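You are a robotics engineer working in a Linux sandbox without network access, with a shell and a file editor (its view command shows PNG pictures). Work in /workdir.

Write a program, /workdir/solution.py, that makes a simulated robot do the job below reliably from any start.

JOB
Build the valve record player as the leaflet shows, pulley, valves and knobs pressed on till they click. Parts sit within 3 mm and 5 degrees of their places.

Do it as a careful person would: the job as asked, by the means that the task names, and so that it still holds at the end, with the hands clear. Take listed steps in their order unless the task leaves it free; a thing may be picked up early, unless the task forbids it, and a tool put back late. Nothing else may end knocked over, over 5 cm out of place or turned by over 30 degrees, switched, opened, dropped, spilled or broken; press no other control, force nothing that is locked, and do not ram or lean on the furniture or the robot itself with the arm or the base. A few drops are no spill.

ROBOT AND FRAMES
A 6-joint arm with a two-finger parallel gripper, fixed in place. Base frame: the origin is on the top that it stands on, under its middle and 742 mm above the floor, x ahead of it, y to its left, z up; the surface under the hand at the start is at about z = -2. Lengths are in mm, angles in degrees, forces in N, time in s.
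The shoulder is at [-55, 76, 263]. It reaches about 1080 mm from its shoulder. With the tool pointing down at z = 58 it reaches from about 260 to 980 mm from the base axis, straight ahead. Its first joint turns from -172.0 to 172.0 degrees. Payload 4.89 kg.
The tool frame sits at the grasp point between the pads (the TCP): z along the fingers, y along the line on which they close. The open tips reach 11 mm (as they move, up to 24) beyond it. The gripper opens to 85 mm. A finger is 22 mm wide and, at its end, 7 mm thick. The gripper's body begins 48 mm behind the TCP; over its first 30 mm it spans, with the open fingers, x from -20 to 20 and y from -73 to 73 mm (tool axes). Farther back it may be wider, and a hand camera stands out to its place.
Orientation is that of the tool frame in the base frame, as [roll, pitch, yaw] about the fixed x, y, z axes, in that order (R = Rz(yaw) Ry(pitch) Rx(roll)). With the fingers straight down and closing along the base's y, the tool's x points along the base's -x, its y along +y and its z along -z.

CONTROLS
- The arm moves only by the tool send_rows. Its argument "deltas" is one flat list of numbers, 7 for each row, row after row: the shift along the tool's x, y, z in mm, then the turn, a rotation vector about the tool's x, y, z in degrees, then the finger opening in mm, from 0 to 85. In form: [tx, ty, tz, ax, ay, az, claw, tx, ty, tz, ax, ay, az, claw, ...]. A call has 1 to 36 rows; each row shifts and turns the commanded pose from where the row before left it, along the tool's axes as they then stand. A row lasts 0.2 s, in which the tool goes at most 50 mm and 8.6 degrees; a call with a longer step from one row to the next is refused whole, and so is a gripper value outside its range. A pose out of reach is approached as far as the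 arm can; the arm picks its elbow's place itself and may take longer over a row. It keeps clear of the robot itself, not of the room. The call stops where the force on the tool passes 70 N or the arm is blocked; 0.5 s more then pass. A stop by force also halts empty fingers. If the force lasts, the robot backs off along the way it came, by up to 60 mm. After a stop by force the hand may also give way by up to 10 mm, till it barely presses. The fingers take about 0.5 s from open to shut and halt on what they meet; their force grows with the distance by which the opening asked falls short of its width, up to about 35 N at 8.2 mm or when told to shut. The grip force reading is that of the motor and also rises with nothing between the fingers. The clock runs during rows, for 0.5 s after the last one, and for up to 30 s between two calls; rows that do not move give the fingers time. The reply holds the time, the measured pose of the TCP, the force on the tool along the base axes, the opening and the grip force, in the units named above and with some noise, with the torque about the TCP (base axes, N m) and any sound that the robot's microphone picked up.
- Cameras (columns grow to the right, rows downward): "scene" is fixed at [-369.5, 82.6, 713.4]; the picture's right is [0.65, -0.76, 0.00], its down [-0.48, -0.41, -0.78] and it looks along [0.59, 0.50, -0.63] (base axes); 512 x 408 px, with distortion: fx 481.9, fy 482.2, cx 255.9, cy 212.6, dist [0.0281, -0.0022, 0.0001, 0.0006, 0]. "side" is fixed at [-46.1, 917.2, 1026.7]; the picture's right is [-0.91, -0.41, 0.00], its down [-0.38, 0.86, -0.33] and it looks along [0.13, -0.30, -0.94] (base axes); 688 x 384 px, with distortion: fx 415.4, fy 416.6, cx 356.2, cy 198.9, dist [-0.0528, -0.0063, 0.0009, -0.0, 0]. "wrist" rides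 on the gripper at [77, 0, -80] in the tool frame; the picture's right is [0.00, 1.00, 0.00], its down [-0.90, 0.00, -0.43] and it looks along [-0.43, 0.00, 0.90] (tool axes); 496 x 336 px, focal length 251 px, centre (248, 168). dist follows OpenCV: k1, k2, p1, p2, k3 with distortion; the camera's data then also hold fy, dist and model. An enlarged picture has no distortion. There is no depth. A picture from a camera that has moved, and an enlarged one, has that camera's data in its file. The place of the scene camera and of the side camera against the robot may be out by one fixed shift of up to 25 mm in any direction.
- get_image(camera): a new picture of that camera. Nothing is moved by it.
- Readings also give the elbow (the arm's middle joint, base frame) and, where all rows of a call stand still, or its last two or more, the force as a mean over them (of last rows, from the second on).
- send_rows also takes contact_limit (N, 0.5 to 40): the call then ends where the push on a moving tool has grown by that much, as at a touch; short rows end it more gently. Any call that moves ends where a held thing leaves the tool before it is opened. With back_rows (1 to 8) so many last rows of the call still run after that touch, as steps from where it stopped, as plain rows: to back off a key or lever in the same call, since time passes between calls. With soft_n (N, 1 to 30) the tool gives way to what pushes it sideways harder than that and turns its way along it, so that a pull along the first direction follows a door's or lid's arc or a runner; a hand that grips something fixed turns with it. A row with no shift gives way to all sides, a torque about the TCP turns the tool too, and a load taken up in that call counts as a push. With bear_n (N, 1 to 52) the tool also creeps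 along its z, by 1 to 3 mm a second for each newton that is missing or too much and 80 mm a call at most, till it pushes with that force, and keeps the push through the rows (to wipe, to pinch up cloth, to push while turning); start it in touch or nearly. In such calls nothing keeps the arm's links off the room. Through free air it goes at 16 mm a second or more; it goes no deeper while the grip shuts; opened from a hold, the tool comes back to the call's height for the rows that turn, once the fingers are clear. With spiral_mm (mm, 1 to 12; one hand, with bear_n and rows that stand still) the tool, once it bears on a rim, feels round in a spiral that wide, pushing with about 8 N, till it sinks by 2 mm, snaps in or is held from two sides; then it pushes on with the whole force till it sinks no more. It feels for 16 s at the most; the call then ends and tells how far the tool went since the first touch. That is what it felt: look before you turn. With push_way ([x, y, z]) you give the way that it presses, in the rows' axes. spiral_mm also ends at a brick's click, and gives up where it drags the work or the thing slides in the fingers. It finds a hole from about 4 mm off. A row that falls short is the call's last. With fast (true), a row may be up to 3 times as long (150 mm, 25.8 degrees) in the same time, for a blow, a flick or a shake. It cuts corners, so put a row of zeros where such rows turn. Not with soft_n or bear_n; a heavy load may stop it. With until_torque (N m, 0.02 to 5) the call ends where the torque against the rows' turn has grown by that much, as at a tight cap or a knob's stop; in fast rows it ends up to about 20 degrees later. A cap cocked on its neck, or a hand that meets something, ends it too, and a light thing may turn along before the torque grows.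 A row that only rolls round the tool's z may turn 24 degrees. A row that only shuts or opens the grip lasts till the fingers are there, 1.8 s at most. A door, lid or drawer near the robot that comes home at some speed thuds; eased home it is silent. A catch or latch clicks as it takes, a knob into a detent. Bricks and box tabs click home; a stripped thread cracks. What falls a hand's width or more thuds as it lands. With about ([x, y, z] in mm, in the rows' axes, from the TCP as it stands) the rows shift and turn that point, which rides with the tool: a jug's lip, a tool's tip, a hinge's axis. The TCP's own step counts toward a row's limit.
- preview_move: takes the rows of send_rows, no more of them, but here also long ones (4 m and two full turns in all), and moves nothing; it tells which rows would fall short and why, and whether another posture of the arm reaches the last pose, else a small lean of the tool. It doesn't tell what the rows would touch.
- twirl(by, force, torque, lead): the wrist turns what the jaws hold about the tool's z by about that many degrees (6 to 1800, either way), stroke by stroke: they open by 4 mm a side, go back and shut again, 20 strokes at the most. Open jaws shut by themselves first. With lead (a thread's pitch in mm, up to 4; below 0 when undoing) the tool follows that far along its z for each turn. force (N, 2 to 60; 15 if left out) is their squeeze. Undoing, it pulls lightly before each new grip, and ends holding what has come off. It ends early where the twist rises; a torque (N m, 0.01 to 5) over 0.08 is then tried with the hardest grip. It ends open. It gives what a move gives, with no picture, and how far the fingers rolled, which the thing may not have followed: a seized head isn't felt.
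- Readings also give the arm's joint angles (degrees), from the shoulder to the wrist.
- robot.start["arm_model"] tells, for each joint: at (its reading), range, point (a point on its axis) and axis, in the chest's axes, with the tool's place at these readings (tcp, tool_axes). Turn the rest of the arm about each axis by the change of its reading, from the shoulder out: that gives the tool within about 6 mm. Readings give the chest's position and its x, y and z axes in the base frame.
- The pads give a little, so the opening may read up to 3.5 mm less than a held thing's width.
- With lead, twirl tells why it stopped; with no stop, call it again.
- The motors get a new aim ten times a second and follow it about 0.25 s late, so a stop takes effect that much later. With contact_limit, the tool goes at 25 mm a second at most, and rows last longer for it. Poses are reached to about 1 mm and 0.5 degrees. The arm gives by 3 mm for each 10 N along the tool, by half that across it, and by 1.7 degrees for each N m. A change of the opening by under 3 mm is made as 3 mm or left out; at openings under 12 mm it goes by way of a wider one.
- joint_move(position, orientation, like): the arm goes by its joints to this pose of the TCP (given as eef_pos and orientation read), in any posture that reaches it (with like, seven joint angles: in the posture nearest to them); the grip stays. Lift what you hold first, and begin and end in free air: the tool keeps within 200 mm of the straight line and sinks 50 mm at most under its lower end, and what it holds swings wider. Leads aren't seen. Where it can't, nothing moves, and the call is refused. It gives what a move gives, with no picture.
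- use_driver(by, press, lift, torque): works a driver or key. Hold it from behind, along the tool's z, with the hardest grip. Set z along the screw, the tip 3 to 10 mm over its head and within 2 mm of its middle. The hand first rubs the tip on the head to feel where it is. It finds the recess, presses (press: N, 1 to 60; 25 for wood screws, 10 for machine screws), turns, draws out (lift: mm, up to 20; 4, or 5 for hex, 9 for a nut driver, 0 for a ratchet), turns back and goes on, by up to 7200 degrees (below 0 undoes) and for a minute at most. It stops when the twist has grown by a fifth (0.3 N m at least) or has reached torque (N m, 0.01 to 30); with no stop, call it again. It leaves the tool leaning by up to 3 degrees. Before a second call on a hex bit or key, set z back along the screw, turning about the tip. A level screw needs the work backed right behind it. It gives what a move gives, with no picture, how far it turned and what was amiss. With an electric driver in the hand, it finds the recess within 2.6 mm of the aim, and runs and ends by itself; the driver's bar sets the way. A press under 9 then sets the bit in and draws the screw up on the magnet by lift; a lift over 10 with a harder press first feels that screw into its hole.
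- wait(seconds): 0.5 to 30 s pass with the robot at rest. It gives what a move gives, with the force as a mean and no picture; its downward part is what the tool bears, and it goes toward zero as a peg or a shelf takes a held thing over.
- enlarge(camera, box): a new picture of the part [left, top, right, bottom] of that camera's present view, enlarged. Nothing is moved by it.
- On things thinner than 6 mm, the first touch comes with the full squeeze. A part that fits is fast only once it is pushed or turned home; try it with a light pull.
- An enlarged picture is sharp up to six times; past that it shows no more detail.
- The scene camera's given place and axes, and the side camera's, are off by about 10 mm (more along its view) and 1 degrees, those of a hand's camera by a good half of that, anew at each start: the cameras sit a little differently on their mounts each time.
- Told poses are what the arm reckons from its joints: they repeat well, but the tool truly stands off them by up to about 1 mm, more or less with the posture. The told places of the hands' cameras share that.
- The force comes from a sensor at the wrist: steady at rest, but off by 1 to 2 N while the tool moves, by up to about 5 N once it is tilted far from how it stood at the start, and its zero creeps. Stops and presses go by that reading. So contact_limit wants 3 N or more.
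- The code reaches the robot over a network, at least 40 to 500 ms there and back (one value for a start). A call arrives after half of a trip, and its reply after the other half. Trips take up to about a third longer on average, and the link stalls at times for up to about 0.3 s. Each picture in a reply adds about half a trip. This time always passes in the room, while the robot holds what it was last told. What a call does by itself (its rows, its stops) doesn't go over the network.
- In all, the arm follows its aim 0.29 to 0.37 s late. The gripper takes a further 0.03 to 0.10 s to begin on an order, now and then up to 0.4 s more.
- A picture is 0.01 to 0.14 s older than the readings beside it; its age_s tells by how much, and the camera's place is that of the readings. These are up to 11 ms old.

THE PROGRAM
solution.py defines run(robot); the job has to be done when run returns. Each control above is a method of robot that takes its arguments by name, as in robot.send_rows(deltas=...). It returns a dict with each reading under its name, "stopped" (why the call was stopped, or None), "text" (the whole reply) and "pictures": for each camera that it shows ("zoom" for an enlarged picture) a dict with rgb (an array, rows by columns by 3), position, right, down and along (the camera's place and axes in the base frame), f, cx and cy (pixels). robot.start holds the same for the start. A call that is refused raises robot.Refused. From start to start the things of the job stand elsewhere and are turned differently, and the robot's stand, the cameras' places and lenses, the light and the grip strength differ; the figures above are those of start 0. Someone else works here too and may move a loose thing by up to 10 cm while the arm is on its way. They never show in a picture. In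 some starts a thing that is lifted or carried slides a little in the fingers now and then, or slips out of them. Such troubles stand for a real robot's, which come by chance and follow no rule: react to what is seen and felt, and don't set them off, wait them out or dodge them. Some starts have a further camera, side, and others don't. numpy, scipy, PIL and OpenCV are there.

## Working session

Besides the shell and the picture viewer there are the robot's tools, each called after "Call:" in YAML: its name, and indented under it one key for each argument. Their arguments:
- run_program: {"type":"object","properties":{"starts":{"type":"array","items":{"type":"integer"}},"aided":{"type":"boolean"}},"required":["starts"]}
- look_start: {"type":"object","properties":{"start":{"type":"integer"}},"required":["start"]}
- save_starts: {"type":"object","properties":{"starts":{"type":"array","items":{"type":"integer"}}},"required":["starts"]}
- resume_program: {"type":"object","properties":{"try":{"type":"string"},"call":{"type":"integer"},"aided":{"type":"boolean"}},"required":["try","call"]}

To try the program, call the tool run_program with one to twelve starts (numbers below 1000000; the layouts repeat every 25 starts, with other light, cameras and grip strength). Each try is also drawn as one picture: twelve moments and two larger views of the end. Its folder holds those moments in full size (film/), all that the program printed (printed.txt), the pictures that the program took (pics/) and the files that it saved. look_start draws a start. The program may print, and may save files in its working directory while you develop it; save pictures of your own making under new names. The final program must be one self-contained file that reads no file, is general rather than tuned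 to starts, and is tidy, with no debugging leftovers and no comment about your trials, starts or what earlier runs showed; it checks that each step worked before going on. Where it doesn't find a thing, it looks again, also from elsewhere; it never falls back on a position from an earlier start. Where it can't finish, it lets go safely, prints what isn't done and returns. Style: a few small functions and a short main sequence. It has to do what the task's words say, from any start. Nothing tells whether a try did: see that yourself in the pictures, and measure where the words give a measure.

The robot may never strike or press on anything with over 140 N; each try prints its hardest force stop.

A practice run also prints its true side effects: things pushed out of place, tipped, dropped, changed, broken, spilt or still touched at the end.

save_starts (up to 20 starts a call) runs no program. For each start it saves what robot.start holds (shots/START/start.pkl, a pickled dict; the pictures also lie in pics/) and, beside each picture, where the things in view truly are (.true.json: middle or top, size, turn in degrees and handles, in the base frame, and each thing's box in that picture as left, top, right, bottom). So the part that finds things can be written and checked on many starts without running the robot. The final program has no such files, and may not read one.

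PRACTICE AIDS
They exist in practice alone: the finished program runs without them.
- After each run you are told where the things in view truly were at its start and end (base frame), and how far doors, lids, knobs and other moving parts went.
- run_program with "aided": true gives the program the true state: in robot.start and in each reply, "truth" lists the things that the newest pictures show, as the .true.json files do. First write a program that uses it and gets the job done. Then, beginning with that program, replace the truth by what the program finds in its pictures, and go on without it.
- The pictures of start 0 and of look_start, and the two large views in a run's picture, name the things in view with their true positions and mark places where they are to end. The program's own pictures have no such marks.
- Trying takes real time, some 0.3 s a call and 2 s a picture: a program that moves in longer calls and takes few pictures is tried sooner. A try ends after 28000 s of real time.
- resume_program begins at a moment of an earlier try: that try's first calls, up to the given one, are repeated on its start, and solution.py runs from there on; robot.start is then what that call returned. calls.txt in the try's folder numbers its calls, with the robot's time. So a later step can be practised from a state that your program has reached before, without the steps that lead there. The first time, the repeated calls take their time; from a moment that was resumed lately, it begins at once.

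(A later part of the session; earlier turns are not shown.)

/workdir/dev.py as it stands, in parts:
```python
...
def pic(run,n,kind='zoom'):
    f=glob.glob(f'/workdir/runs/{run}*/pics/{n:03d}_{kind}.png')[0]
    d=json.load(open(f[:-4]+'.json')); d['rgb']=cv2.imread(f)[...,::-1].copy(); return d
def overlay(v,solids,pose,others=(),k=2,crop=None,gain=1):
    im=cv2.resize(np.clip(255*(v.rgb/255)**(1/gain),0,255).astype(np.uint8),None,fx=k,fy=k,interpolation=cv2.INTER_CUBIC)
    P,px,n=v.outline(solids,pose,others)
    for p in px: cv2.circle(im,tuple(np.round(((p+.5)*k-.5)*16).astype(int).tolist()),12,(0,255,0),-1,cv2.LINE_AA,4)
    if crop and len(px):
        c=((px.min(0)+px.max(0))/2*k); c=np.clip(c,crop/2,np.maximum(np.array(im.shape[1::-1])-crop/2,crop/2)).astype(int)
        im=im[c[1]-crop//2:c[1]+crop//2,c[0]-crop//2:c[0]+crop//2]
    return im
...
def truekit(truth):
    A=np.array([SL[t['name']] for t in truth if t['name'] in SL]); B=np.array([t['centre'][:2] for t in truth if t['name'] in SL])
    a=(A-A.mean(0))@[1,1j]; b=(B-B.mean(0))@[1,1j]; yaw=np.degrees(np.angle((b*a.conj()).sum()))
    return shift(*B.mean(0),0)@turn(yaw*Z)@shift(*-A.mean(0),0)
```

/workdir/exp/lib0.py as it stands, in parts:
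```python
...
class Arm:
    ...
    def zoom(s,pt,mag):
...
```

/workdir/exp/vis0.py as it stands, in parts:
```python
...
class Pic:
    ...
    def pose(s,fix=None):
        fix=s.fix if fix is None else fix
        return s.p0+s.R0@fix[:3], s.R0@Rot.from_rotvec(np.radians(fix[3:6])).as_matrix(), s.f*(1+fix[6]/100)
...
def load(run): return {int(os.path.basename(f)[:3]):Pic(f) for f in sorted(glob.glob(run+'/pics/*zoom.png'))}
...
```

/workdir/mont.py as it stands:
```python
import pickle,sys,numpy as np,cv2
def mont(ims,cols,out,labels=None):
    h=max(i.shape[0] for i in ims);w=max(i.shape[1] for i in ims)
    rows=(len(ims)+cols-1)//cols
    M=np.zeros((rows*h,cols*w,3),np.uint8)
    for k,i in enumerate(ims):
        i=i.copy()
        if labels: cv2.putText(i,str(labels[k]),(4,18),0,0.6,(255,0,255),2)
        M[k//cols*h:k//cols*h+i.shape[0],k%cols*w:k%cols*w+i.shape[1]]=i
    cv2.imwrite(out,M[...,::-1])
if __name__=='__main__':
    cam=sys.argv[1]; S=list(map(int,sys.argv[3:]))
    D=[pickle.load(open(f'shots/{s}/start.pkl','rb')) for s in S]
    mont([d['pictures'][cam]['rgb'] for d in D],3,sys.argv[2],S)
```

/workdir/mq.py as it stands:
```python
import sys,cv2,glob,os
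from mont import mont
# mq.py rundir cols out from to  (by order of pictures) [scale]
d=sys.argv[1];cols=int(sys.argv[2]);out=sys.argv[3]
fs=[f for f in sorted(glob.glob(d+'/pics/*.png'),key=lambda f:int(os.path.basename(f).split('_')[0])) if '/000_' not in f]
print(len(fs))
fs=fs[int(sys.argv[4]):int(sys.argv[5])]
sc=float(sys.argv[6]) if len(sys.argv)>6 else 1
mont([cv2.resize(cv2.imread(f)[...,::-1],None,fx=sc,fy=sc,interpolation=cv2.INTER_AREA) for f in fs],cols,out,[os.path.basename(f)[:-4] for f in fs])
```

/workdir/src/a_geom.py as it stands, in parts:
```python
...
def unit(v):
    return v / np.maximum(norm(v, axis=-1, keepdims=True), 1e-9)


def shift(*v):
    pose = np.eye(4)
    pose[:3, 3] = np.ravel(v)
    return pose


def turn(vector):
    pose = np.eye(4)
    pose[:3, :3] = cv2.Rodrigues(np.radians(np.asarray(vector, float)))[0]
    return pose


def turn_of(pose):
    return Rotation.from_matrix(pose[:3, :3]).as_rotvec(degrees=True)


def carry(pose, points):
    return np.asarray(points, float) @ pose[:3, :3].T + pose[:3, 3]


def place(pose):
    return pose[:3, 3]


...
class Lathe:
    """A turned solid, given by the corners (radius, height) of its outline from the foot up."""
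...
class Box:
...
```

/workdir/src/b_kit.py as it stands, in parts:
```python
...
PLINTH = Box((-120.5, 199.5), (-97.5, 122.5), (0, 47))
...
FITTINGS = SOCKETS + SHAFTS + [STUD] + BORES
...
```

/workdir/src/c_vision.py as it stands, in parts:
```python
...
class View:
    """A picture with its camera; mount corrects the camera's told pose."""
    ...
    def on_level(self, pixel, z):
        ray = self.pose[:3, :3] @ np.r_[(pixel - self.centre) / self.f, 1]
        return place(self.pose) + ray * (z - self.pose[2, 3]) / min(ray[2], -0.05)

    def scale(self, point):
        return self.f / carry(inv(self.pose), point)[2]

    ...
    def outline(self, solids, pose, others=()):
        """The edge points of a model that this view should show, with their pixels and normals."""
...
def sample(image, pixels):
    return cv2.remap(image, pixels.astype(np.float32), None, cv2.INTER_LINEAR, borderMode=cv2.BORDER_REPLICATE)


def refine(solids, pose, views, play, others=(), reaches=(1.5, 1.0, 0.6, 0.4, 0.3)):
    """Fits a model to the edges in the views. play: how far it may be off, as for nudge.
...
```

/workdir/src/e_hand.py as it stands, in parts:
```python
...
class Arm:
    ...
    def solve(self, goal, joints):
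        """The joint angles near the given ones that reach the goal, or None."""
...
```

Call:
run_program:
  starts: [21,9,16]
  aided: true

```text
start 21: the program ran to its end; ended at 114 s after 73 calls; force stops 0; side effects: none; picture: runs/007_start21/film.png
truly, at the start (base frame, mm): main bearing middle [-14.0, 545.0, 13.0], turned -86.0 degrees; spindle hub middle [95.0, 530.0, 32.0], turned 107.0 degrees; drive motor middle [71.0, 387.0, 60.0], turned -84.0 degrees; vinyl single middle [242.0, 974.0, 48.0], turned -84.0 degrees; idler wheel middle [133.0, 460.0, 41.0], turned -84.0 degrees; arm pillar middle [394.0, 579.0, 11.0], turned 6.0 degrees; platter middle [55.0, 954.0, 34.0], turned -84.0 degrees; record weight middle [217.0, 338.0, 45.0], turned -84.0 degrees; tone arm middle [50.0, 667.0, 29.0], turned 6.0 degrees; arm rest middle [349.0, 418.0, 50.0], turned -84.0 degrees; counterweight middle [356.0, 353.0, 42.0], turned -84.0 degrees; motor pulley middle [78.0, 323.0, 41.0], turned -84.0 degrees; radio valve middle [272.0, 475.0, 58.0], turned -84.0 degrees; radio valve middle [279.0, 410.0, 58.0], turned -84.0 degrees; radio valve middle [286.0, 346.0, 58.0], turned -84.0 degrees; control knob middle [203.0, 467.0, 43.0], turned -84.0 degrees
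truly, at the end (base frame, mm): main bearing middle [-14.0, 545.0, 13.0], turned -86.0 degrees; spindle hub middle [95.0, 530.0, 32.0], turned 107.0 degrees; drive motor middle [71.0, 387.0, 60.0], turned -84.0 degrees; vinyl single middle [242.0, 974.0, 48.0], turned -84.0 degrees; idler wheel middle [133.0, 460.0, 41.0], turned -84.0 degrees; arm pillar middle [394.0, 579.0, 11.0], turned 6.0 degrees; platter middle [55.0, 954.0, 34.0], turned -84.0 degrees; record weight middle [217.0, 338.0, 45.0], turned -84.0 degrees; tone arm middle [50.0, 667.0, 29.0], turned 6.0 degrees; arm rest middle [349.0, 418.0, 50.0], turned -84.0 degrees; counterweight middle [356.0, 353.0, 42.0], turned -84.0 degrees; motor pulley middle [78.0, 323.0, 41.0], turned -84.0 degrees; radio valve middle [272.0, 475.0, 58.0], turned -84.0 degrees; radio valve middle [279.0, 410.0, 58.0], turned -84.0 degrees; radio valve middle [286.0, 346.0, 58.0], turned -84.0 degrees; control knob middle [203.0, 467.0, 43.0], turned -84.0 degrees
 38.1   0.   83.6 117.3  86.7  37.5]
True [ 46.18  30.3    0.   101.69 141.96  84.05 -30.53] [ 46.3  30.4   0.  101.5 141.9  84.2 -30.3]
True [42.62 12.96  0.   78.33 92.63 90.97 35.36] [42.3 12.6  0.  78.9 93.  90.6 35. ]
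False [ 59.6  -18.33   0.   123.85 126.11 114.51  47.84] [ 56.  -15.9   0.  114.9 117.9 110.6  45.5]
True [ 76.7   22.36   0.    79.52 114.06 119.39  66.26] [ 76.8  22.5   0.   79.2 113.7 119.4  66.3]
True [ 31.56 -17.29   0.   124.9  108.54  91.3   54.32] [ 31.4 -17.1   0.  124.9 108.8  91.1  54.1]
True [ 83.01  59.05   0.    72.42 178.17 117.67  23.63] [ 83.1  59.1   0.   72.6 178.5 117.7  23.5]
True [ 85.49  52.25   0.    91.75 196.31  96.55   5.04] [ 85.5  52.2   0.   91.6 196.   96.6   5.4]
True [101.52  38.74   0.   105.81 160.54 134.38  67.73] [101.5  38.9   0.  106.  161.3 134.5  67.4]
True [ 75.8   45.94   0.    92.93 178.46 116.93  28.71] [ 75.7  46.1   0.   92.6 178.3 116.9  28.5]
True [ 87.88  31.79   0.   104.33 125.06 135.57 105.3 ] [ 87.9  31.7   0.  104.5 125.2 135.5 105.3]
True [ 35.36  12.28   0.   149.42 197.71  82.95  -9.58] [ 35.5  12.3   0.  149.4 197.8  83.1  -9.5]
True [ 34.01  22.52   0.   104.04 114.55  84.01  26.14] [ 34.   22.7   0.  103.8 114.2  84.   25.9]
True [ 69.48  26.08   0.    99.36 125.44  90.    62.24] [ 69.5  26.1   0.   99.4 125.7  90.1  62.3]
[0.2, 0, 0, 0, 0, 0] [-0.28 -0.14  0.  ] [-0.1  0.1  0. ]
[0.2, 0, 0, 0, 0, 0] [-0.  0.  0.] [-0. -0.  0.]
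[-0.2, 0, 0, 0, 0, 0] [-0.  0.  0.] [-0. -0.  0.]
[0, 0.3, 0, 0, 0, 0] [-0.01  0.1   0.  ] [-0. -0.  0.]
[0, -0.3, 0, 0, 0, 0] [ 0.01 -0.1  -0.  ] [-0. -0.  0.]
[0, 0, 0, 0.3, 0, 0] [-0.01  0.1   0.  ] [-0. -0.  0.]
[0, 0, 0, -0.3, 0, 0] [ 0.01 -0.1  -0.  ] [-0. -0.  0.]
[0, 0, 0, 0, 0.3, 0] [-0.01  0.1   0.  ] [-0. -0.  0.]
[0, 0, 0, 0, -0.3, 0] [ 0.01 -0.1  -0.  ] [-0. -0.  0.]
[0, 0, 20, 0, 0, 0] [-0.22  0.3  19.5 ] [-0. -0.  0.]
[0, 0, -20, 0, 0, 0] [  0.3   -0.19 -19.9 ] [-0. -0.  0.]
[0, 0, 0, 0, 0, 0] [ 0.  -0.   0.2] [-0. -0.  0.]
every row is in reach ['stopped', 'text', 'every row is in reach', 'truth', 'pictures']
would fall short: row 2 (row 2: joint 3 at its end (1 is at the shoulder); short by 319.0 mm and 0.0 degrees; no clear posture reaches the last pose from here) ['stopped', 'text', 'would fall short', 'truth', 'pictures']
would fall short: row 1 (row 1: the arm would meet the robot's body; short by 112.0 mm and 1.0 degrees; no clear posture reaches the last pose from here) ['stopped', 'text', 'would fall short', 'truth', 'pictures']

start 9: the program ran to its end; ended at 64 s after 30 calls; force stops 0; side effects: none; picture: runs/007_start9/film.png
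truly, at the start (base frame, mm): main bearing middle [-15.0, 407.0, 10.0], turned 101.0 degrees; spindle hub middle [132.0, 310.0, 45.0], turned -83.0 degrees; drive motor middle [54.0, 367.0, 60.0], turned -83.0 degrees; vinyl single middle [219.0, 956.0, 48.0], turned -83.0 degrees; idler wheel middle [116.0, 439.0, 41.0], turned -83.0 degrees; arm pillar middle [378.0, 531.0, 11.0], turned 11.0 degrees; platter middle [32.0, 933.0, 34.0], turned -83.0 degrees; record weight middle [201.0, 319.0, 45.0], turned -83.0 degrees; tone arm middle [31.0, 646.0, 29.0], turned 7.0 degrees; arm rest middle [332.0, 400.0, 50.0], turned -83.0 degrees; counterweight middle [340.0, 336.0, 42.0], turned -83.0 degrees; motor pulley middle [62.0, 302.0, 41.0], turned -83.0 degrees; radio valve middle [255.0, 456.0, 58.0], turned -83.0 degrees; radio valve middle [263.0, 392.0, 58.0], turned -83.0 degrees; radio valve middle [271.0, 327.0, 58.0], turned -83.0 degrees; control knob middle [186.0, 448.0, 43.0], turned -83.0 degrees
truly, at the end (base frame, mm): main bearing middle [-15.0, 407.0, 10.0], turned 101.0 degrees; spindle hub middle [132.0, 310.0, 45.0], turned -83.0 degrees; drive motor middle [54.0, 367.0, 60.0], turned -83.0 degrees; vinyl single middle [219.0, 956.0, 48.0], turned -83.0 degrees; idler wheel middle [116.0, 439.0, 41.0], turned -83.0 degrees; arm pillar middle [378.0, 531.0, 11.0], turned 11.0 degrees; platter middle [32.0, 933.0, 34.0], turned -83.0 degrees; record weight middle [201.0, 319.0, 45.0], turned -83.0 degrees; tone arm middle [31.0, 646.0, 29.0], turned 7.0 degrees; arm rest middle [332.0, 400.0, 50.0], turned -83.0 degrees; counterweight middle [340.0, 336.0, 42.0], turned -83.0 degrees; motor pulley middle [62.0, 302.0, 41.0], turned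 -83.0 degrees; radio valve middle [255.0, 456.0, 58.0], turned -83.0 degrees; radio valve middle [263.0, 392.0, 58.0], turned -83.0 degrees; radio valve middle [271.0, 327.0, 58.0], turned -83.0 degrees; control knob middle [186.0, 448.0, 43.0], turned -83.0 degrees
0.7342298626899719
[193.26 709.     0.06] 0.87382936
[195.77 708.04  -1.29] 0.78535926
[196.03 705.51   1.54] 0.71764106
[189.19 708.63   1.64] 0.72877806
[186.99 705.99   2.5 ] 0.6398921
[188.43 701.93   1.74] 0.753518
[-1.67 -3.22 -0.15 -0.12 -0.38 -0.36  2.67  2.63  0.47  0.05  0.18  0.21] 0.43161528663277177 6.415783851872334
True [ 47.77  16.93   0.   104.18 118.89  92.59 -49.3 ] [ 47.6  16.9   0.  104.2 119.   92.4 -49.6]
True [ 72.84  -4.01   0.   115.18 109.73  86.87  65.67] [ 73.2  -3.7   0.  114.9 109.6  87.2  66.1]
True [ 46.33  11.25   0.    98.11 102.84  84.7   38.91] [ 46.3  11.4   0.   98.1 103.   84.7  38.9]
True [ 73.27   5.38   0.   134.47 137.66  85.06  66.06] [ 73.3   5.3   0.  134.3 137.2  84.8  66.1]
True [ 82.24   3.03   0.   142.56 157.14  91.02   5.02] [ 82.3   3.    0.  142.7 157.6  91.3   5. ]
True [ 43.2   32.33   0.    93.73 121.69  86.82  35.97] [ 43.1  32.5   0.   93.6 121.5  86.6  35.7]
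True [ 43.91  25.18   0.   110.3  145.22  83.67 -32.67] [ 44.1  25.3   0.  110.2 145.2  84.1 -32.4]

start 16: the program ran to its end; ended at 54 s after 30 calls; force stops 0; side effects: none; picture: runs/007_start16/film.png
truly, at the start (base frame, mm): main bearing middle [49.0, 512.0, 13.0], turned 27.0 degrees; spindle hub middle [20.0, 443.0, 23.0], turned 32.0 degrees; drive motor middle [87.0, 360.0, 60.0], turned -97.0 degrees; vinyl single middle [386.0, 893.0, 48.0], turned -97.0 degrees; idler wheel middle [164.0, 416.0, 41.0], turned -97.0 degrees; arm pillar middle [373.0, 391.0, 49.0], turned -97.0 degrees; platter middle [199.0, 916.0, 34.0], turned -97.0 degrees; record weight middle [219.0, 279.0, 45.0], turned -97.0 degrees; tone arm middle [130.0, 637.0, 29.0], turned -7.0 degrees; arm rest middle [365.0, 327.0, 50.0], turned -97.0 degrees; counterweight middle [358.0, 262.0, 42.0], turned -97.0 degrees; motor pulley middle [80.0, 295.0, 41.0], turned -97.0 degrees; radio valve middle [303.0, 400.0, 58.0], turned -97.0 degrees; radio valve middle [296.0, 335.0, 58.0], turned -97.0 degrees; radio valve middle [288.0, 271.0, 58.0], turned -97.0 degrees; control knob middle [234.0, 408.0, 43.0], turned -97.0 degrees
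truly, at the end (base frame, mm): main bearing middle [49.0, 512.0, 13.0], turned 27.0 degrees; spindle hub middle [20.0, 443.0, 23.0], turned 32.0 degrees; drive motor middle [87.0, 360.0, 60.0], turned -97.0 degrees; vinyl single middle [386.0, 893.0, 48.0], turned -97.0 degrees; idler wheel middle [164.0, 416.0, 41.0], turned -97.0 degrees; arm pillar middle [373.0, 391.0, 49.0], turned -97.0 degrees; platter middle [199.0, 916.0, 34.0], turned -97.0 degrees; record weight middle [219.0, 279.0, 45.0], turned -97.0 degrees; tone arm middle [130.0, 637.0, 29.0], turned -7.0 degrees; arm rest middle [365.0, 327.0, 50.0], turned -97.0 degrees; counterweight middle [358.0, 262.0, 42.0], turned -97.0 degrees; motor pulley middle [80.0, 295.0, 41.0], turned -97.0 degrees; radio valve middle [303.0, 400.0, 58.0], turned -97.0 degrees; radio valve middle [296.0, 335.0, 58.0], turned -97.0 degrees; radio valve middle [288.0, 271.0, 58.0], turned -97.0 degrees; control knob middle [234.0, 408.0, 43.0], turned -97.0 degrees
0.7054890990257263
[298.62 657.5   -0.06] 0.8991821
[302.45 656.    -5.44] 0.7897453
[300.7  658.21  -0.12] 0.79911536
[299.54 654.71   0.5 ] 0.70545614
[299.75 654.83  -1.31] 0.6320208
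[302.46 654.25  -0.54] 0.7286028
[-0.02  1.33 -0.21 -0.22 -0.12 -0.52 -2.61  1.62  0.47  0.1   0.15  0.5 ] 0.4501970300141042 6.743572701254664
True [ 37.71  12.81   0.   109.56 120.    92.45 -45.77] [ 37.7  12.8   0.  109.6 120.2  92.5 -45.9]
True [ 65.65  -4.96   0.   116.11 110.07  86.73  72.09] [ 65.8  -4.8   0.  115.9 109.9  86.7  72.3]
True [ 36.2    6.89   0.   103.33 104.02  84.32  42.37] [ 36.3   6.9   0.  103.2 104.   84.5  42.4]
True [ 69.18  16.24   0.   119.92 134.82  84.77  75.6 ] [ 69.1  16.2   0.  119.8 134.6  84.5  75.6]
True [ 77.62  14.45   0.   127.02 152.7   92.86  13.84] [ 77.8  14.6   0.  126.9 152.7  93.2  14.3]
True [ 69.57   6.67   0.   130.35 135.69  84.81  75.99] [ 69.4   6.8   0.  130.3 135.7  84.7  75.7]
True [ 79.67   5.3    0.   136.51 152.93  93.25  15.85] [ 79.8   5.3   0.  136.7 153.2  93.4  16. ]
```

```bash
cd /workdir; ls runs; cat runs/*start21/printed.txt
```

```text
002_start1
004_start16
005_start0
006_start20
007_start16
007_start21
007_start9
0.6971149444580078
[210.45 721.59   4.5 ] 0.84884435
[209.81 720.58  -1.19] 0.73636544
[208.01 724.38   4.36] 0.6672676
[213.56 721.87   6.22] 0.6942247
[213.35 718.95   3.24] 0.6561317
[215.09 725.15   5.53] 0.7625478
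[ 1.71  2.02  5.3   0.25  0.31 -0.9  -5.83 -2.42  0.43 -0.07  0.11  1.04] 0.41978324615527624 5.349894483564526
True [ 47.68  19.89   0.    99.95 117.62  92.6  -49.51] [ 47.7  19.9   0.  100.  117.7  92.7 -49.3]
True [ 71.35  -1.29   0.   112.55 109.72  86.92  64.06] [ 71.4  -1.3   0.  112.6 109.8  87.   64.1]
True [ 46.35  14.64   0.    93.78 101.88  84.71  38.81] [ 46.4  14.9   0.   93.4 101.5  84.7  38.8]
True [ 77.5   21.13   0.   112.5  131.8   84.92  70.19] [ 77.5  21.1   0.  112.6 132.   84.7  70.1]
True [ 84.44  18.25   0.   121.53 151.26  91.5    7.07] [ 84.5  18.3   0.  121.6 151.5  91.8   7. ]
True [ 65.87  18.3    0.   112.62 128.1   85.43  58.52] [ 65.8  18.4   0.  112.5 128.1  85.2  58.3]
True [ 71.12  13.56   0.   124.16 149.23  88.83  -5.98] [ 71.1  13.6   0.  124.1 149.1  88.9  -5.8]
True [ 45.26  37.86   0.    84.05 117.65  86.68  37.89] [ 45.4  38.1   0.   83.6 117.3  86.7  37.5]
True [ 46.18  30.3    0.   101.69 141.96  84.05 -30.53] [ 46.3  30.4   0.  101.5 141.9  84.2 -30.3]
True [42.62 12.96  0.   78.33 92.63 90.97 35.36] [42.3 12.6  0.  78.9 93.  90.6 35. ]
False [ 59.6  -18.33   0.   123.85 126.11 114.51  47.84] [ 56.  -15.9   0.  114.9 117.9 110.6  45.5]
True [ 76.7   22.36   0.    79.52 114.06 119.39  66.26] [ 76.8  22.5   0.   79.2 113.7 119.4  66.3]
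True [ 31.56 -17.29   0.   124.9  108.54  91.3   54.32] [ 31.4 -17.1   0.  124.9 108.8  91.1  54.1]
True [ 83.01  59.05   0.    72.42 178.17 117.67  23.63] [ 83.1  59.1   0.   72.6 178.5 117.7  23.5]
True [ 85.49  52.25   0.    91.75 196.31  96.55   5.04] [ 85.5  52.2   0.   91.6 196.   96.6   5.4]
True [101.52  38.74   0.   105.81 160.54 134.38  67.73] [101.5  38.9   0.  106.  161.3 134.5  67.4]
True [ 75.8   45.94   0.    92.93 178.46 116.93  28.71] [ 75.7  46.1   0.   92.6 178.3 116.9  28.5]
True [ 87.88  31.79   0.   104.33 125.06 135.57 105.3 ] [ 87.9  31.7   0.  104.5 125.2 135.5 105.3]
True [ 35.36  12.28   0.   149.42 197.71  82.95  -9.58] [ 35.5  12.3   0.  149.4 197.8  83.1  -9.5]
True [ 34.01  22.52   0.   104.04 114.55  84.01  26.14] [ 34.   22.7   0.  103.8 114.2  84.   25.9]
True [ 69.48  26.08   0.    99.36 125.44  90.    62.24] [ 69.5  26.1   0.   99.4 125.7  90.1  62.3]
[0.2, 0, 0, 0, 0, 0] [-0.28 -0.14  0.  ] [-0.1  0.1  0. ]
[0.2, 0, 0, 0, 0, 0] [-0.  0.  0.] [-0. -0.  0.]
[-0.2, 0, 0, 0, 0, 0] [-0.  0.  0.] [-0. -0.  0.]
[0, 0.3, 0, 0, 0, 0] [-0.01  0.1   0.  ] [-0. -0.  0.]
[0, -0.3, 0, 0, 0, 0] [ 0.01 -0.1  -0.  ] [-0. -0.  0.]
[0, 0, 0, 0.3, 0, 0] [-0.01  0.1   0.  ] [-0. -0.  0.]
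[0, 0, 0, -0.3, 0, 0] [ 0.01 -0.1  -0.  ] [-0. -0.  0.]
[0, 0, 0, 0, 0.3, 0] [-0.01  0.1   0.  ] [-0. -0.  0.]
[0, 0, 0, 0, -0.3, 0] [ 0.01 -0.1  -0.  ] [-0. -0.  0.]
[0, 0, 20, 0, 0, 0] [-0.22  0.3  19.5 ] [-0. -0.  0.]
[0, 0, -20, 0, 0, 0] [  0.3   -0.19 -19.9 ] [-0. -0.  0.]
[0, 0, 0, 0, 0, 0] [ 0.  -0.   0.2] [-0. -0.  0.]
every row is in reach ['stopped', 'text', 'every row is in reach', 'truth', 'pictures']
would fall short: row 2 (row 2: joint 3 at its end (1 is at the shoulder); short by 319.0 mm and 0.0 degrees; no clear posture reaches the last pose from here) ['stopped', 'text', 'would fall short', 'truth', 'pictures']
would fall short: row 1 (row 1: the arm would meet the robot's body; short by 112.0 mm and 1.0 degrees; no clear posture reaches the last pose from here) ['stopped', 'text', 'would fall short', 'truth', 'pictures']
```

```bash
cd /workdir; python3 mq.py runs/007_start21 4 v/a.png 0 16 0.8;python3 mq.py runs/007_start21 3 v/b.png 16 29
```

```text
29
29
```

View /workdir/v/a.png

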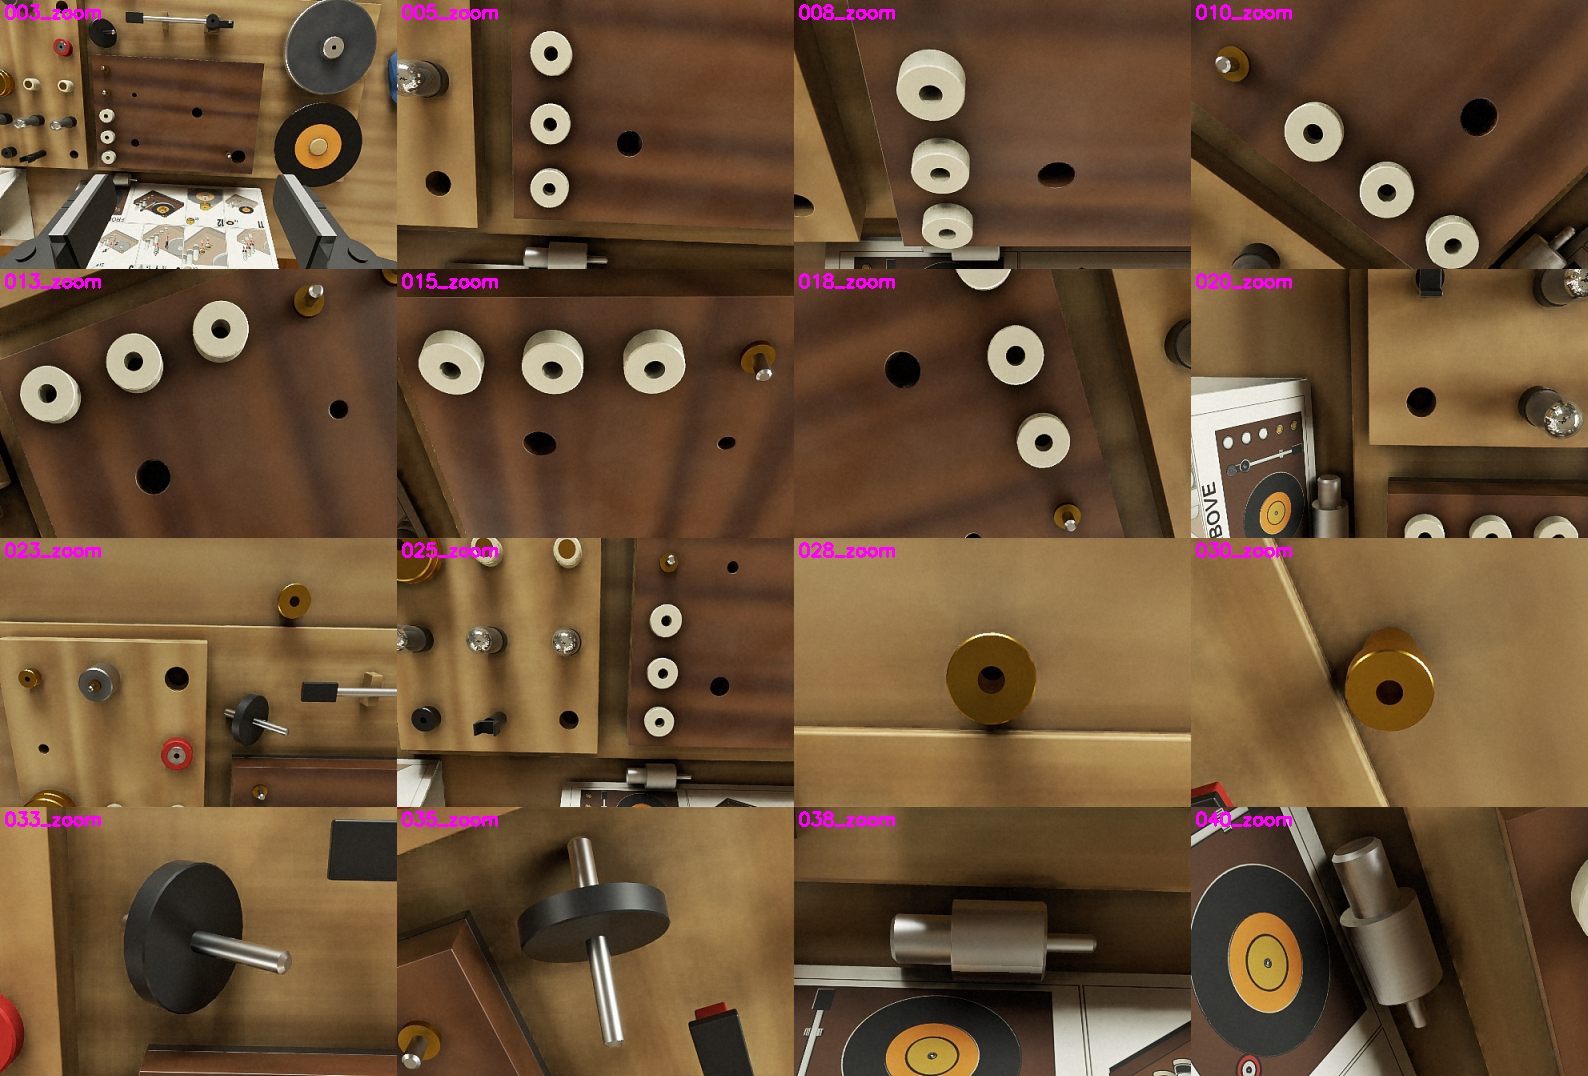

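View /workdir/v/b.png

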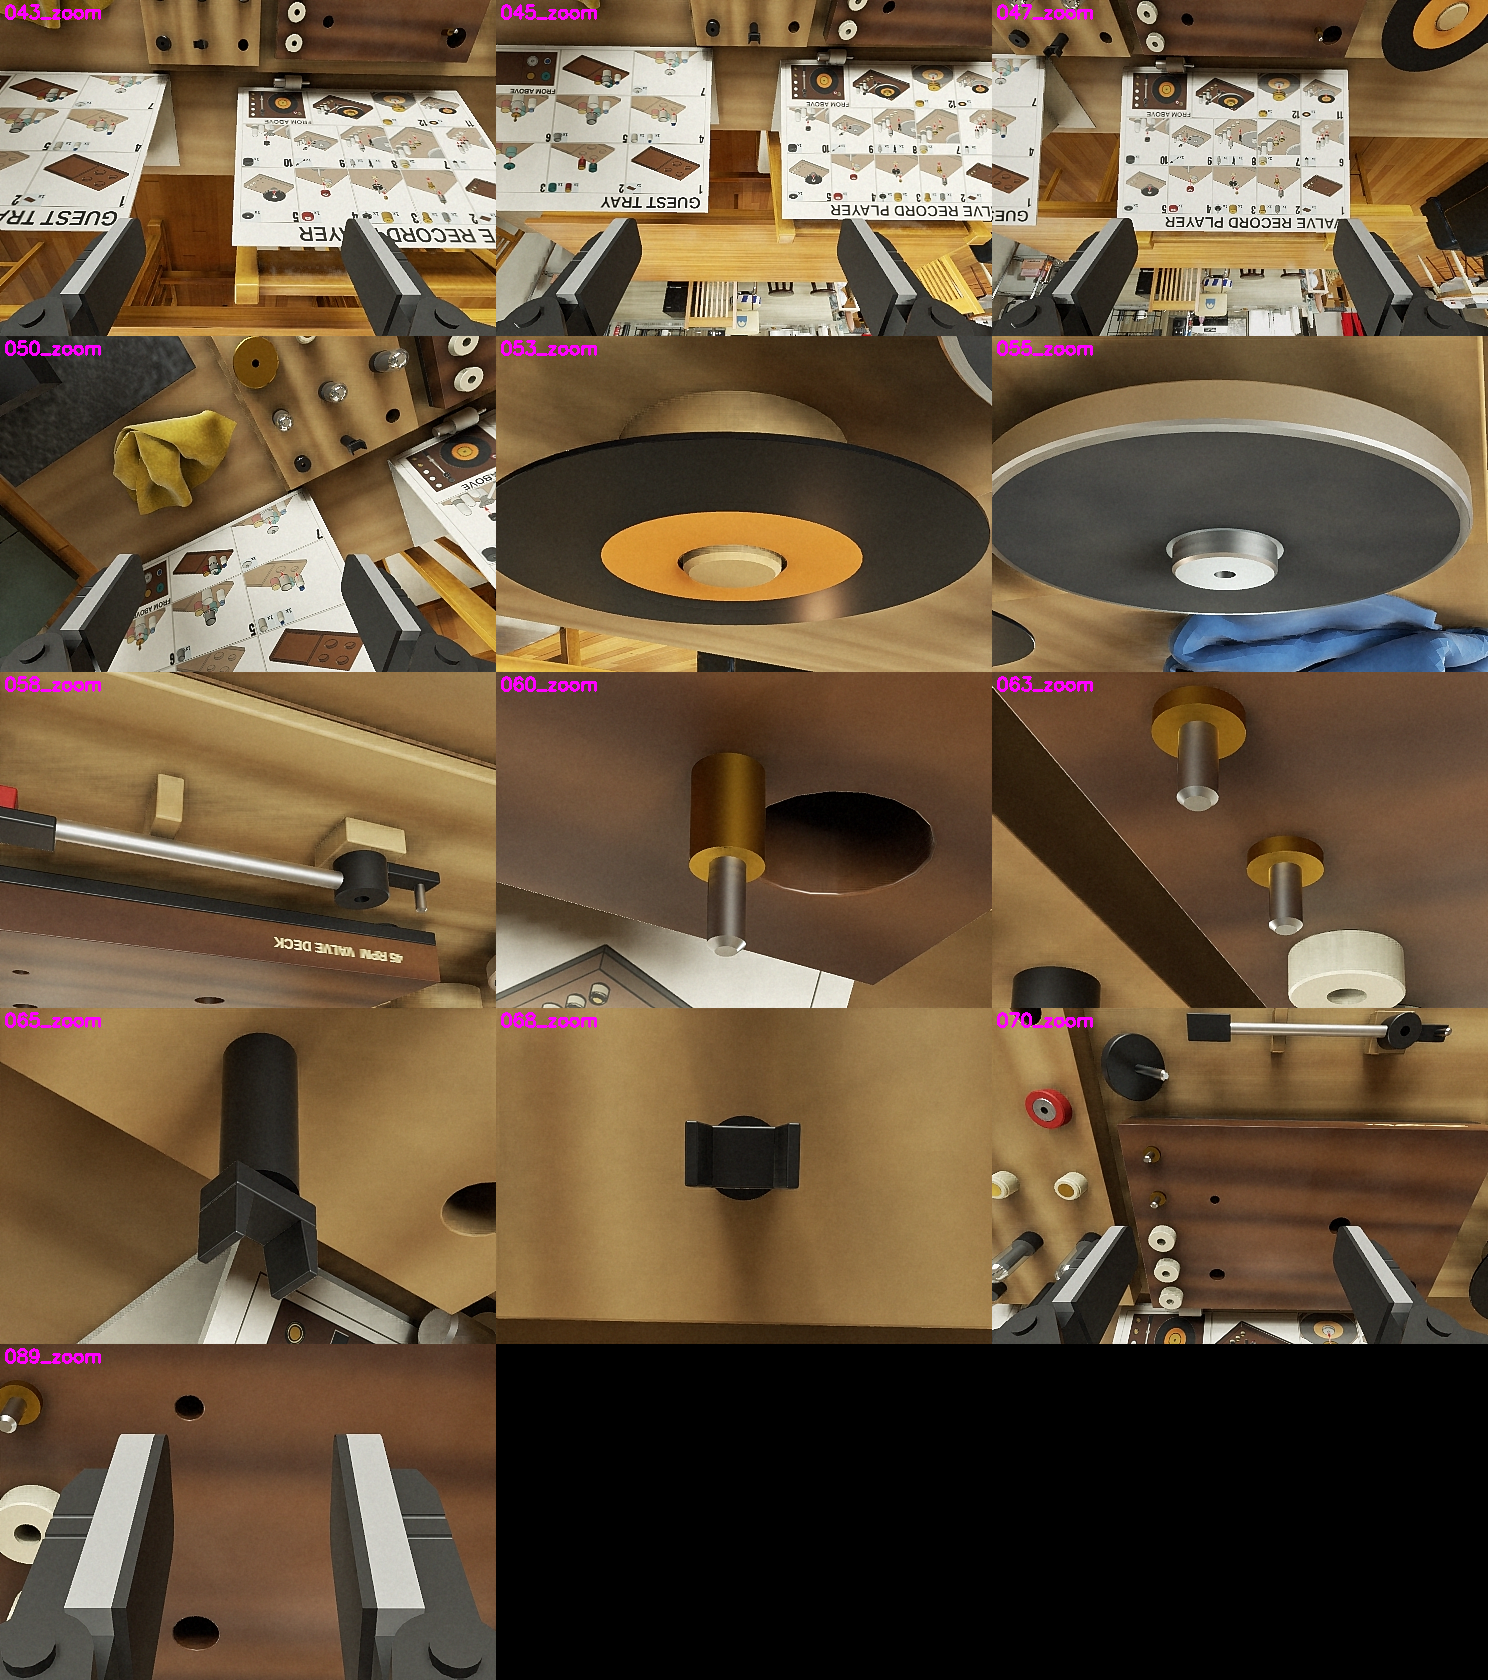

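```bash
cd /workdir; cat >> dev.py <<'E'
def tri(*obs):
    A=np.zeros((3,3));b=np.zeros(3)
    for v,uv in obs:
        p=place(v.pose); d=unit(v.pose[:3,:3]@np.r_[(np.array(uv)-v.centre)/v.f,1]);M=np.eye(3)-np.outer(d,d);A+=M;b+=M@p
    return np.linalg.solve(A,b)
def tune(make,x,sets,steps=(.8,.4,.2,.1,.05),others=()):
    "make(x)->(solids, poses list); maximise edge strength"
    x=np.array(x,float)
    for st in steps:
        G=[]
        for v,T in zip(sets,make(x)[1]):
            t=cv2.GaussianBlur(v.tone,(0,0),max(.5,st*v.scale(place(T))*.7)); G.append([cv2.Sobel(t,-1,1,0),cv2.Sobel(t,-1,0,1)])
        def sc(x):
            S,Ts=make(x); tot=0
            for v,T,(gx,gy) in zip(sets,Ts,G):
                P,px,n=v.outline(S,T,others)
                g=norm(sample(gx,px[None])[0]*n[:,:1]+sample(gy,px[None])[0]*n[:,1:],axis=1); tot+=np.sqrt(g).mean()
            return tot
        b=sc(x)
        for it in range(6):
            imp=False
            for i in range(len(x)):
                for s in (1,-1):
                    y=x.copy(); y[i]+=s*st; c=sc(y)
                    if c>b: b,x,imp=c,y,True; break
            if not imp: break
    return x
E
cat > t4.py <<'E'
from dev import *
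L=pickle.load(open('runs/007_start21/log.pkl','rb')); K=L['kit']; M=L['mount']
V={n:View(pic('007_start21',n),M) for n in (3,5,8,10,13,15,18,20,23,25,28,30,33,35,38,40,43,45,47,50,53,55,58,60,63,65,68,70,89)}
k=lambda p:carry(inv(K),p)
T=lambda *o:k(tri(*[(V[a],(b,c)) for a,b,c in o]))
O=lambda a,b,c,z:k(V[a].on_level(np.array([b,c]),z))
print('leaf foot R',T((43,238,88),(45,285,61),(47,131,67)),'top R',T((43,232,245),(45,287,218),(47,127,230)))
print('leaf foot L',T((43,457,91),(47,355,70)))
print('guest foot L',T((43,167,74),(45,215,47),(50,306,154)),'top',T((43,112,231),(45,211,212),(47,38,224)), 'foot far',O(43,0,72,0))
print('board front',O(23,0,104,7),O(23,495,112,7),'back',O(20,199,10,7),O(38,400,100,7),'right',O(50,281,152,7))
print('cloth',[O(50,*p,5) for p in [(237,86),(207,74),(113,110),(143,178)]])
print('block1',O(58,158,102,7),O(58,184,105,7),O(58,150,160,22),'block2',O(58,346,146,7),O(58,405,159,7),O(58,314,191,19))
print('stand', O(53,240,55,7),O(53,122,100,15),O(53,351,105,15))
for t in L['truth']: print(t['name'],k(t['centre']))
print('board left',O(3,435,220,7))
I=[]
def job(name,mk,x,ns,**kw):
    x=tune(mk,x,[V[n] for n in ns],**kw); print(name,x)
    for n,P in zip(ns[:1],mk(x)[1]): I.append(overlay(V[n],mk(x)[0],P,crop=540,gain=1.5))
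V0={n:View(pic('005',n),shift(-6.07,-3.44,-1.8)@turn([-0.06,0.27,0.11])) for n in (26,35,37,74,76,78,81,69,51)}; K0=shift(272.26,661.01,0)@turn(-93.945*Z)
for n in V0: V[100+n]=V0[n]
job('stud',lambda x:([Lathe((x[0],0),(x[0],x[1]),(x[2],x[1]),(x[2],x[3]),(x[4],x[5]))],[K@shift(x[6],x[7],47),K0@shift(x[8],x[9],47)]),[5,14,2.5,26,1.5,27,-66,78,-66,78],[60,126])
job('shaft',lambda x:([Lathe((x[0],0),(x[0],x[1]),(x[2],x[1]),(x[2],x[3]),(x[4],x[5]))],[K@shift(x[6],x[7],47),K0@shift(x[8],x[9],47)]),[7,3,3,14,1.8,15,173.5,-72,173.5,-72.5],[63,135])
job('socket',lambda x:([Lathe((x[0],0),(x[0],x[1]),(x[2],x[3]),(x[4],x[3]))],[K@shift(x[5],x[6],47),K0@shift(x[7],x[8],47)]),[13,9.4,12.4,10,4.3,173.5,56.5,173.5,56.5],[15,137])
job('platter',lambda x:([Lathe((85,x[0]),(85,x[1]),(x[2],x[3]),(x[4],x[3]),(x[5],x[3]),(x[6],x[3]),(x[6],x[7]),(x[8],21),(x[9],21))],[K@shift(x[10],x[11],23),K0@shift(x[12],x[13],23)]),[1,10,84,11,82,19.5,18,19.5,16.5,4,-245,-132,-245,-132],[55,178])
job('record',lambda x:([Lathe((87.5,0),(87.5,2),(x[0],2),(x[1],2),(x[2],2),(x[2],x[3]),(x[4],x[5]))],[K@shift(x[6],x[7],47),K0@shift(x[8],x[9],47)]),[46,19,17.5,4,15.5,6,-245,56,-245,56],[53,181])
job('rest',lambda x:([Lathe((7,18),(7,x[0])),Box((-9,9),(-x[1],x[1]),(x[0],x[2])),Box((7,9),(-x[1],x[1]),(x[2],x[3])),Box((-9,-7),(-x[1],x[1]),(x[2],x[3]))],[K@shift(x[4],x[5],17)]*2+[K0@shift(x[6],x[7],17)]),[50,5,54,65,320,103,320,103],[65,68,169])
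mont(I,3,'v/a.png')
E
python3 t4.py
```

```text
leaf foot R [264.87 174.78   6.48] top R [262.61 326.27 262.94]
leaf foot L [-151.28  172.42   10.42]
guest foot L [395.97 151.31   8.37] top [398.59 295.12 269.51] foot far [711.39 154.62  -0.77]
board front [ 415.56 -224.5     5.74] [  45.95 -224.63    6.08] back [326.   144.45   6.56] [126.45 146.29   6.75] right [428.83 132.98   6.44]
cloth [array([439.7 ,   9.02,   4.19]), array([468.71, -25.87,   4.09]), array([621.21, -51.94,   3.9 ]), array([658.02,  62.22,   4.09])]
block1 [  70.81 -178.8     6.15] [  61.21 -180.69    6.15] [  69.69 -161.65   21.18] block2 [ -10.16 -179.26    6.22] [ -39.8  -179.99    6.25] [  -5.27 -158.16   18.26]
stand [-219.93   30.71    6.83] [-199.36   67.21   14.89] [-258.02   18.54   14.84]
main bearing [ 148.17 -243.91   11.95]
spindle hub [ 176.81 -137.71   31.13]
drive motor [ 315.67 -179.61   58.92]
vinyl single [-245.09   64.07   47.92]
idler wheel [ 251.05 -108.86   40.12]
arm pillar [165.89 165.12  10.75]
platter [-248.84 -123.93   33.55]
record weight [382.68 -40.92  44.14]
tone arm [  35.23 -165.07   28.21]
arm rest [319.97 100.1   49.48]
counterweight [385.32  98.86  41.42]
motor pulley [ 380.02 -180.7    39.86]
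radio valve [253.72  30.89  57.4 ]
radio valve [319.08  29.63  57.34]
radio valve [383.45  28.51  57.28]
control knob [252.94 -38.54  42.26]
board left [-358.8   137.13    7.17]
stud [  2.45  14.65   2.5   26.25   2.55  26.45 -65.4   78.   -65.9   77.4 ]
shaft [  7.1    0.85   3.05  12.     1.7   14.   172.35 -71.6  173.7  -71.65]
socket [ 12.6    9.15  12.6    9.3    4.2  173.3   56.5  173.3   56.8 ]
platter [   2.7    12.9    83.25   13.4    80.05   21.05   18.8    18.3    17.5     3.85 -245.15 -126.15 -245.05 -132.05]
record [  46.1    19.4    17.9     2.     15.6     6.1  -246.05   63.45 -245.2    55.9 ]
rest [ 49.9    5.05  54.25  64.4  320.7   99.4  319.65 102.6 ]
```

View /workdir/v/a.png

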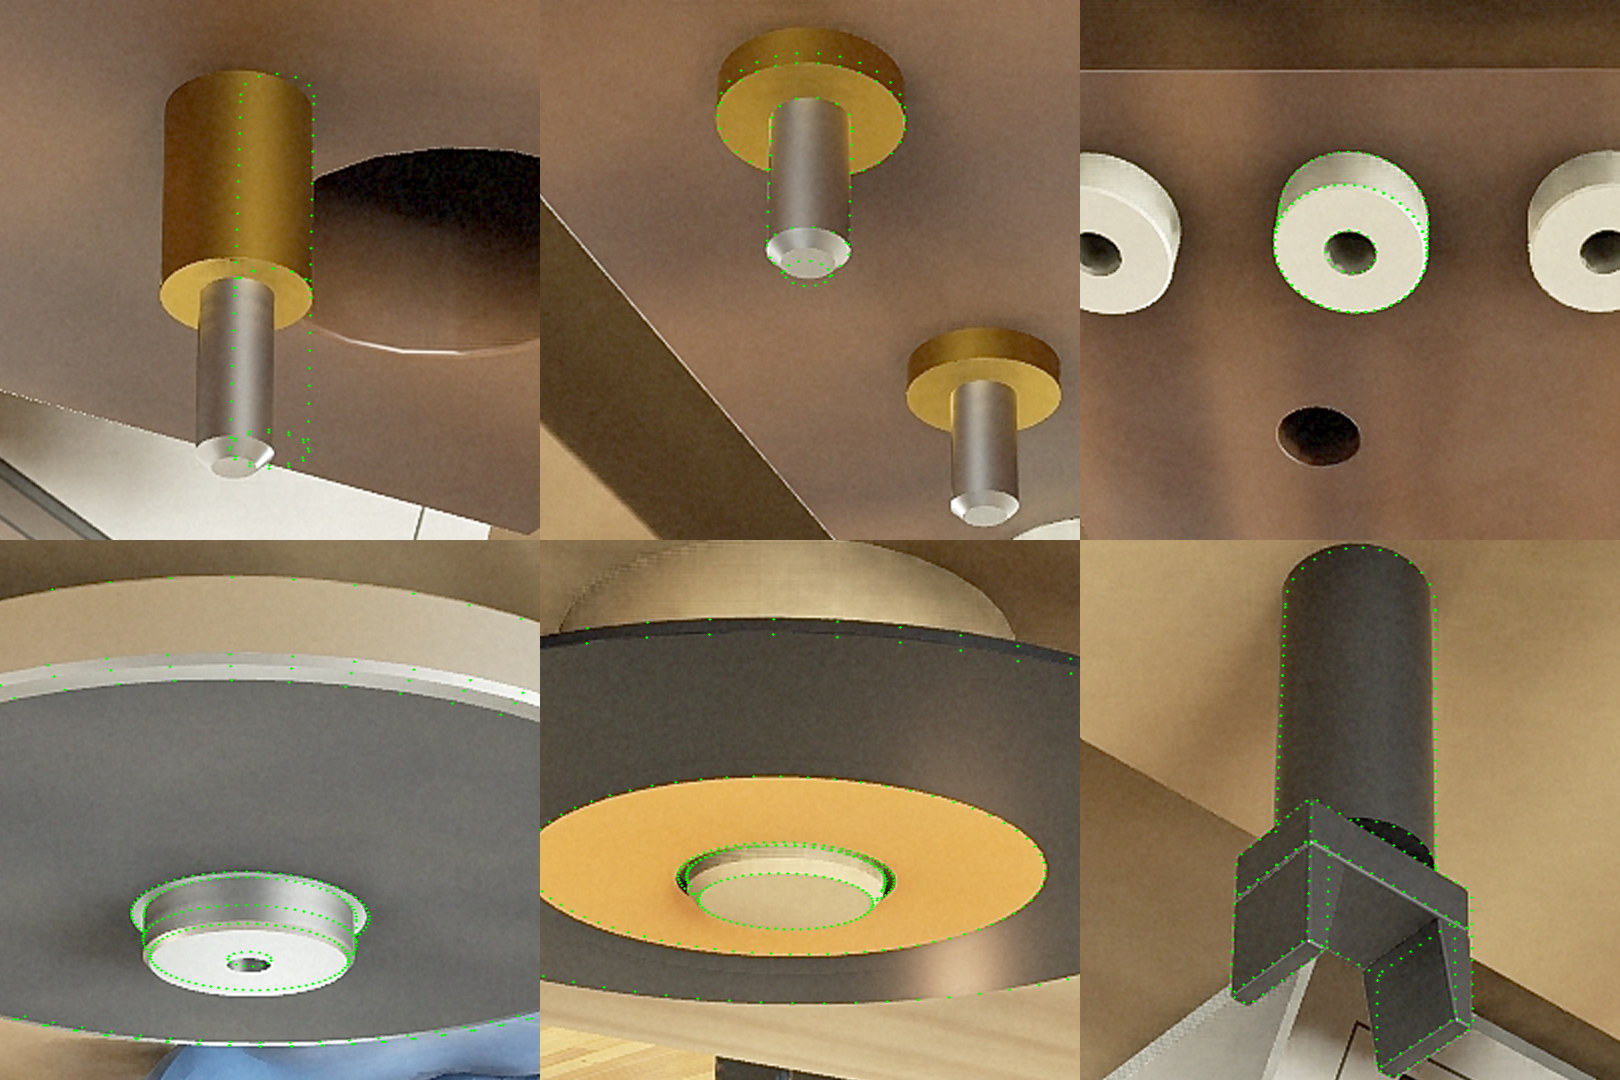

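```bash
cd /workdir; cat > t5.py <<'E'
from dev import *
for run in ('007_start21','007_start9','007_start16'):
    L=pickle.load(open(f'runs/{run}/log.pkl','rb')); K=L['kit']; M=L['mount']
    ns=sorted(int(os.path.basename(f)[:3]) for f in glob.glob(f'runs/{run}/pics/*zoom.png'))
    E=inv(truekit(L['truth']))@K; print(run,place(E),turn_of(E))
    I=[]
    for n in ns[:7]:
        v=View(pic(run,n),M)
        T,sh=refine(FITTINGS+[PLINTH],K,[v],(3,3,3,.01,.01,3),reaches=(3,2,1.5,1,.6,.4,.3)); E=inv(K)@T
        print(n,carry(E,(150,40,50))-(150,40,50),turn_of(E),sh); I.append(overlay(v,FITTINGS+[PLINTH],K,k=1,gain=1.4))
    if run=='007_start21': mont(I[:6],3,'v/a.png')
E
python3 t5.py
```

```text
007_start21 [ 1.62 -3.24  0.43] [-0.11 -0.05  1.06]
3 [-2.61  2.01  0.63] [-0.    0.   -0.26] 0.83854693
5 [-0.09 -0.01  0.49] [ 0.    0.   -0.04] 0.8302262
8 [ 0.23  0.55 -0.72] [ 0.   -0.    0.21] 0.6617951
10 [-0.44 -0.2   1.11] [-0.   -0.    0.02] 0.66578
13 [-0.24  0.03  0.95] [-0.    0.   -0.05] 0.67794496
15 [0.88 0.07 0.85] [0.   0.   0.04] 0.63765615
18 [ 0.11 -0.03  0.66] [-0.    0.   -0.13] 0.7892001
007_start9 [ 0.91 -0.96  0.47] [-0.17  0.07  0.29]
3 [-0.4   0.82  0.08] [ 0.   0.  -0.1] 0.83432025
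6 [-0.12  0.1  -0.47] [-0.   -0.    0.06] 0.8536904
8 [ 0.1   0.85 -0.82] [ 0.   -0.    0.06] 0.6852743
11 [-0.19 -0.15  0.53] [ 0.    0.   -0.06] 0.68624073
14 [-0.25 -0.05  0.82] [ 0.    0.   -0.05] 0.74052286
16 [0.24 0.02 0.23] [ 0.  0. -0.] 0.68296987
19 [-0.17  0.06  0.19] [-0.   -0.    0.03] 0.75533575
007_start16 [ 0.95 -0.97  0.47] [-0.16  0.08  0.31]
3 [-0.56  1.03 -0.55] [ 0.    0.   -0.09] 0.8098852
5 [-0.12 -0.05  0.62] [-0.   -0.    0.07] 0.87235075
8 [ 0.08  0.86 -0.73] [-0.   -0.    0.32] 0.7037511
10 [-0.13 -0.09  0.59] [ 0.    0.   -0.05] 0.74569714
13 [-0.14 -0.06  0.31] [ 0.   0.  -0.1] 0.7146628
15 [0.4  0.3  0.07] [-0.  -0.   0.1] 0.6657344
18 [-0.09 -0.07  0.14] [-0.    0.   -0.09] 0.7313507
```

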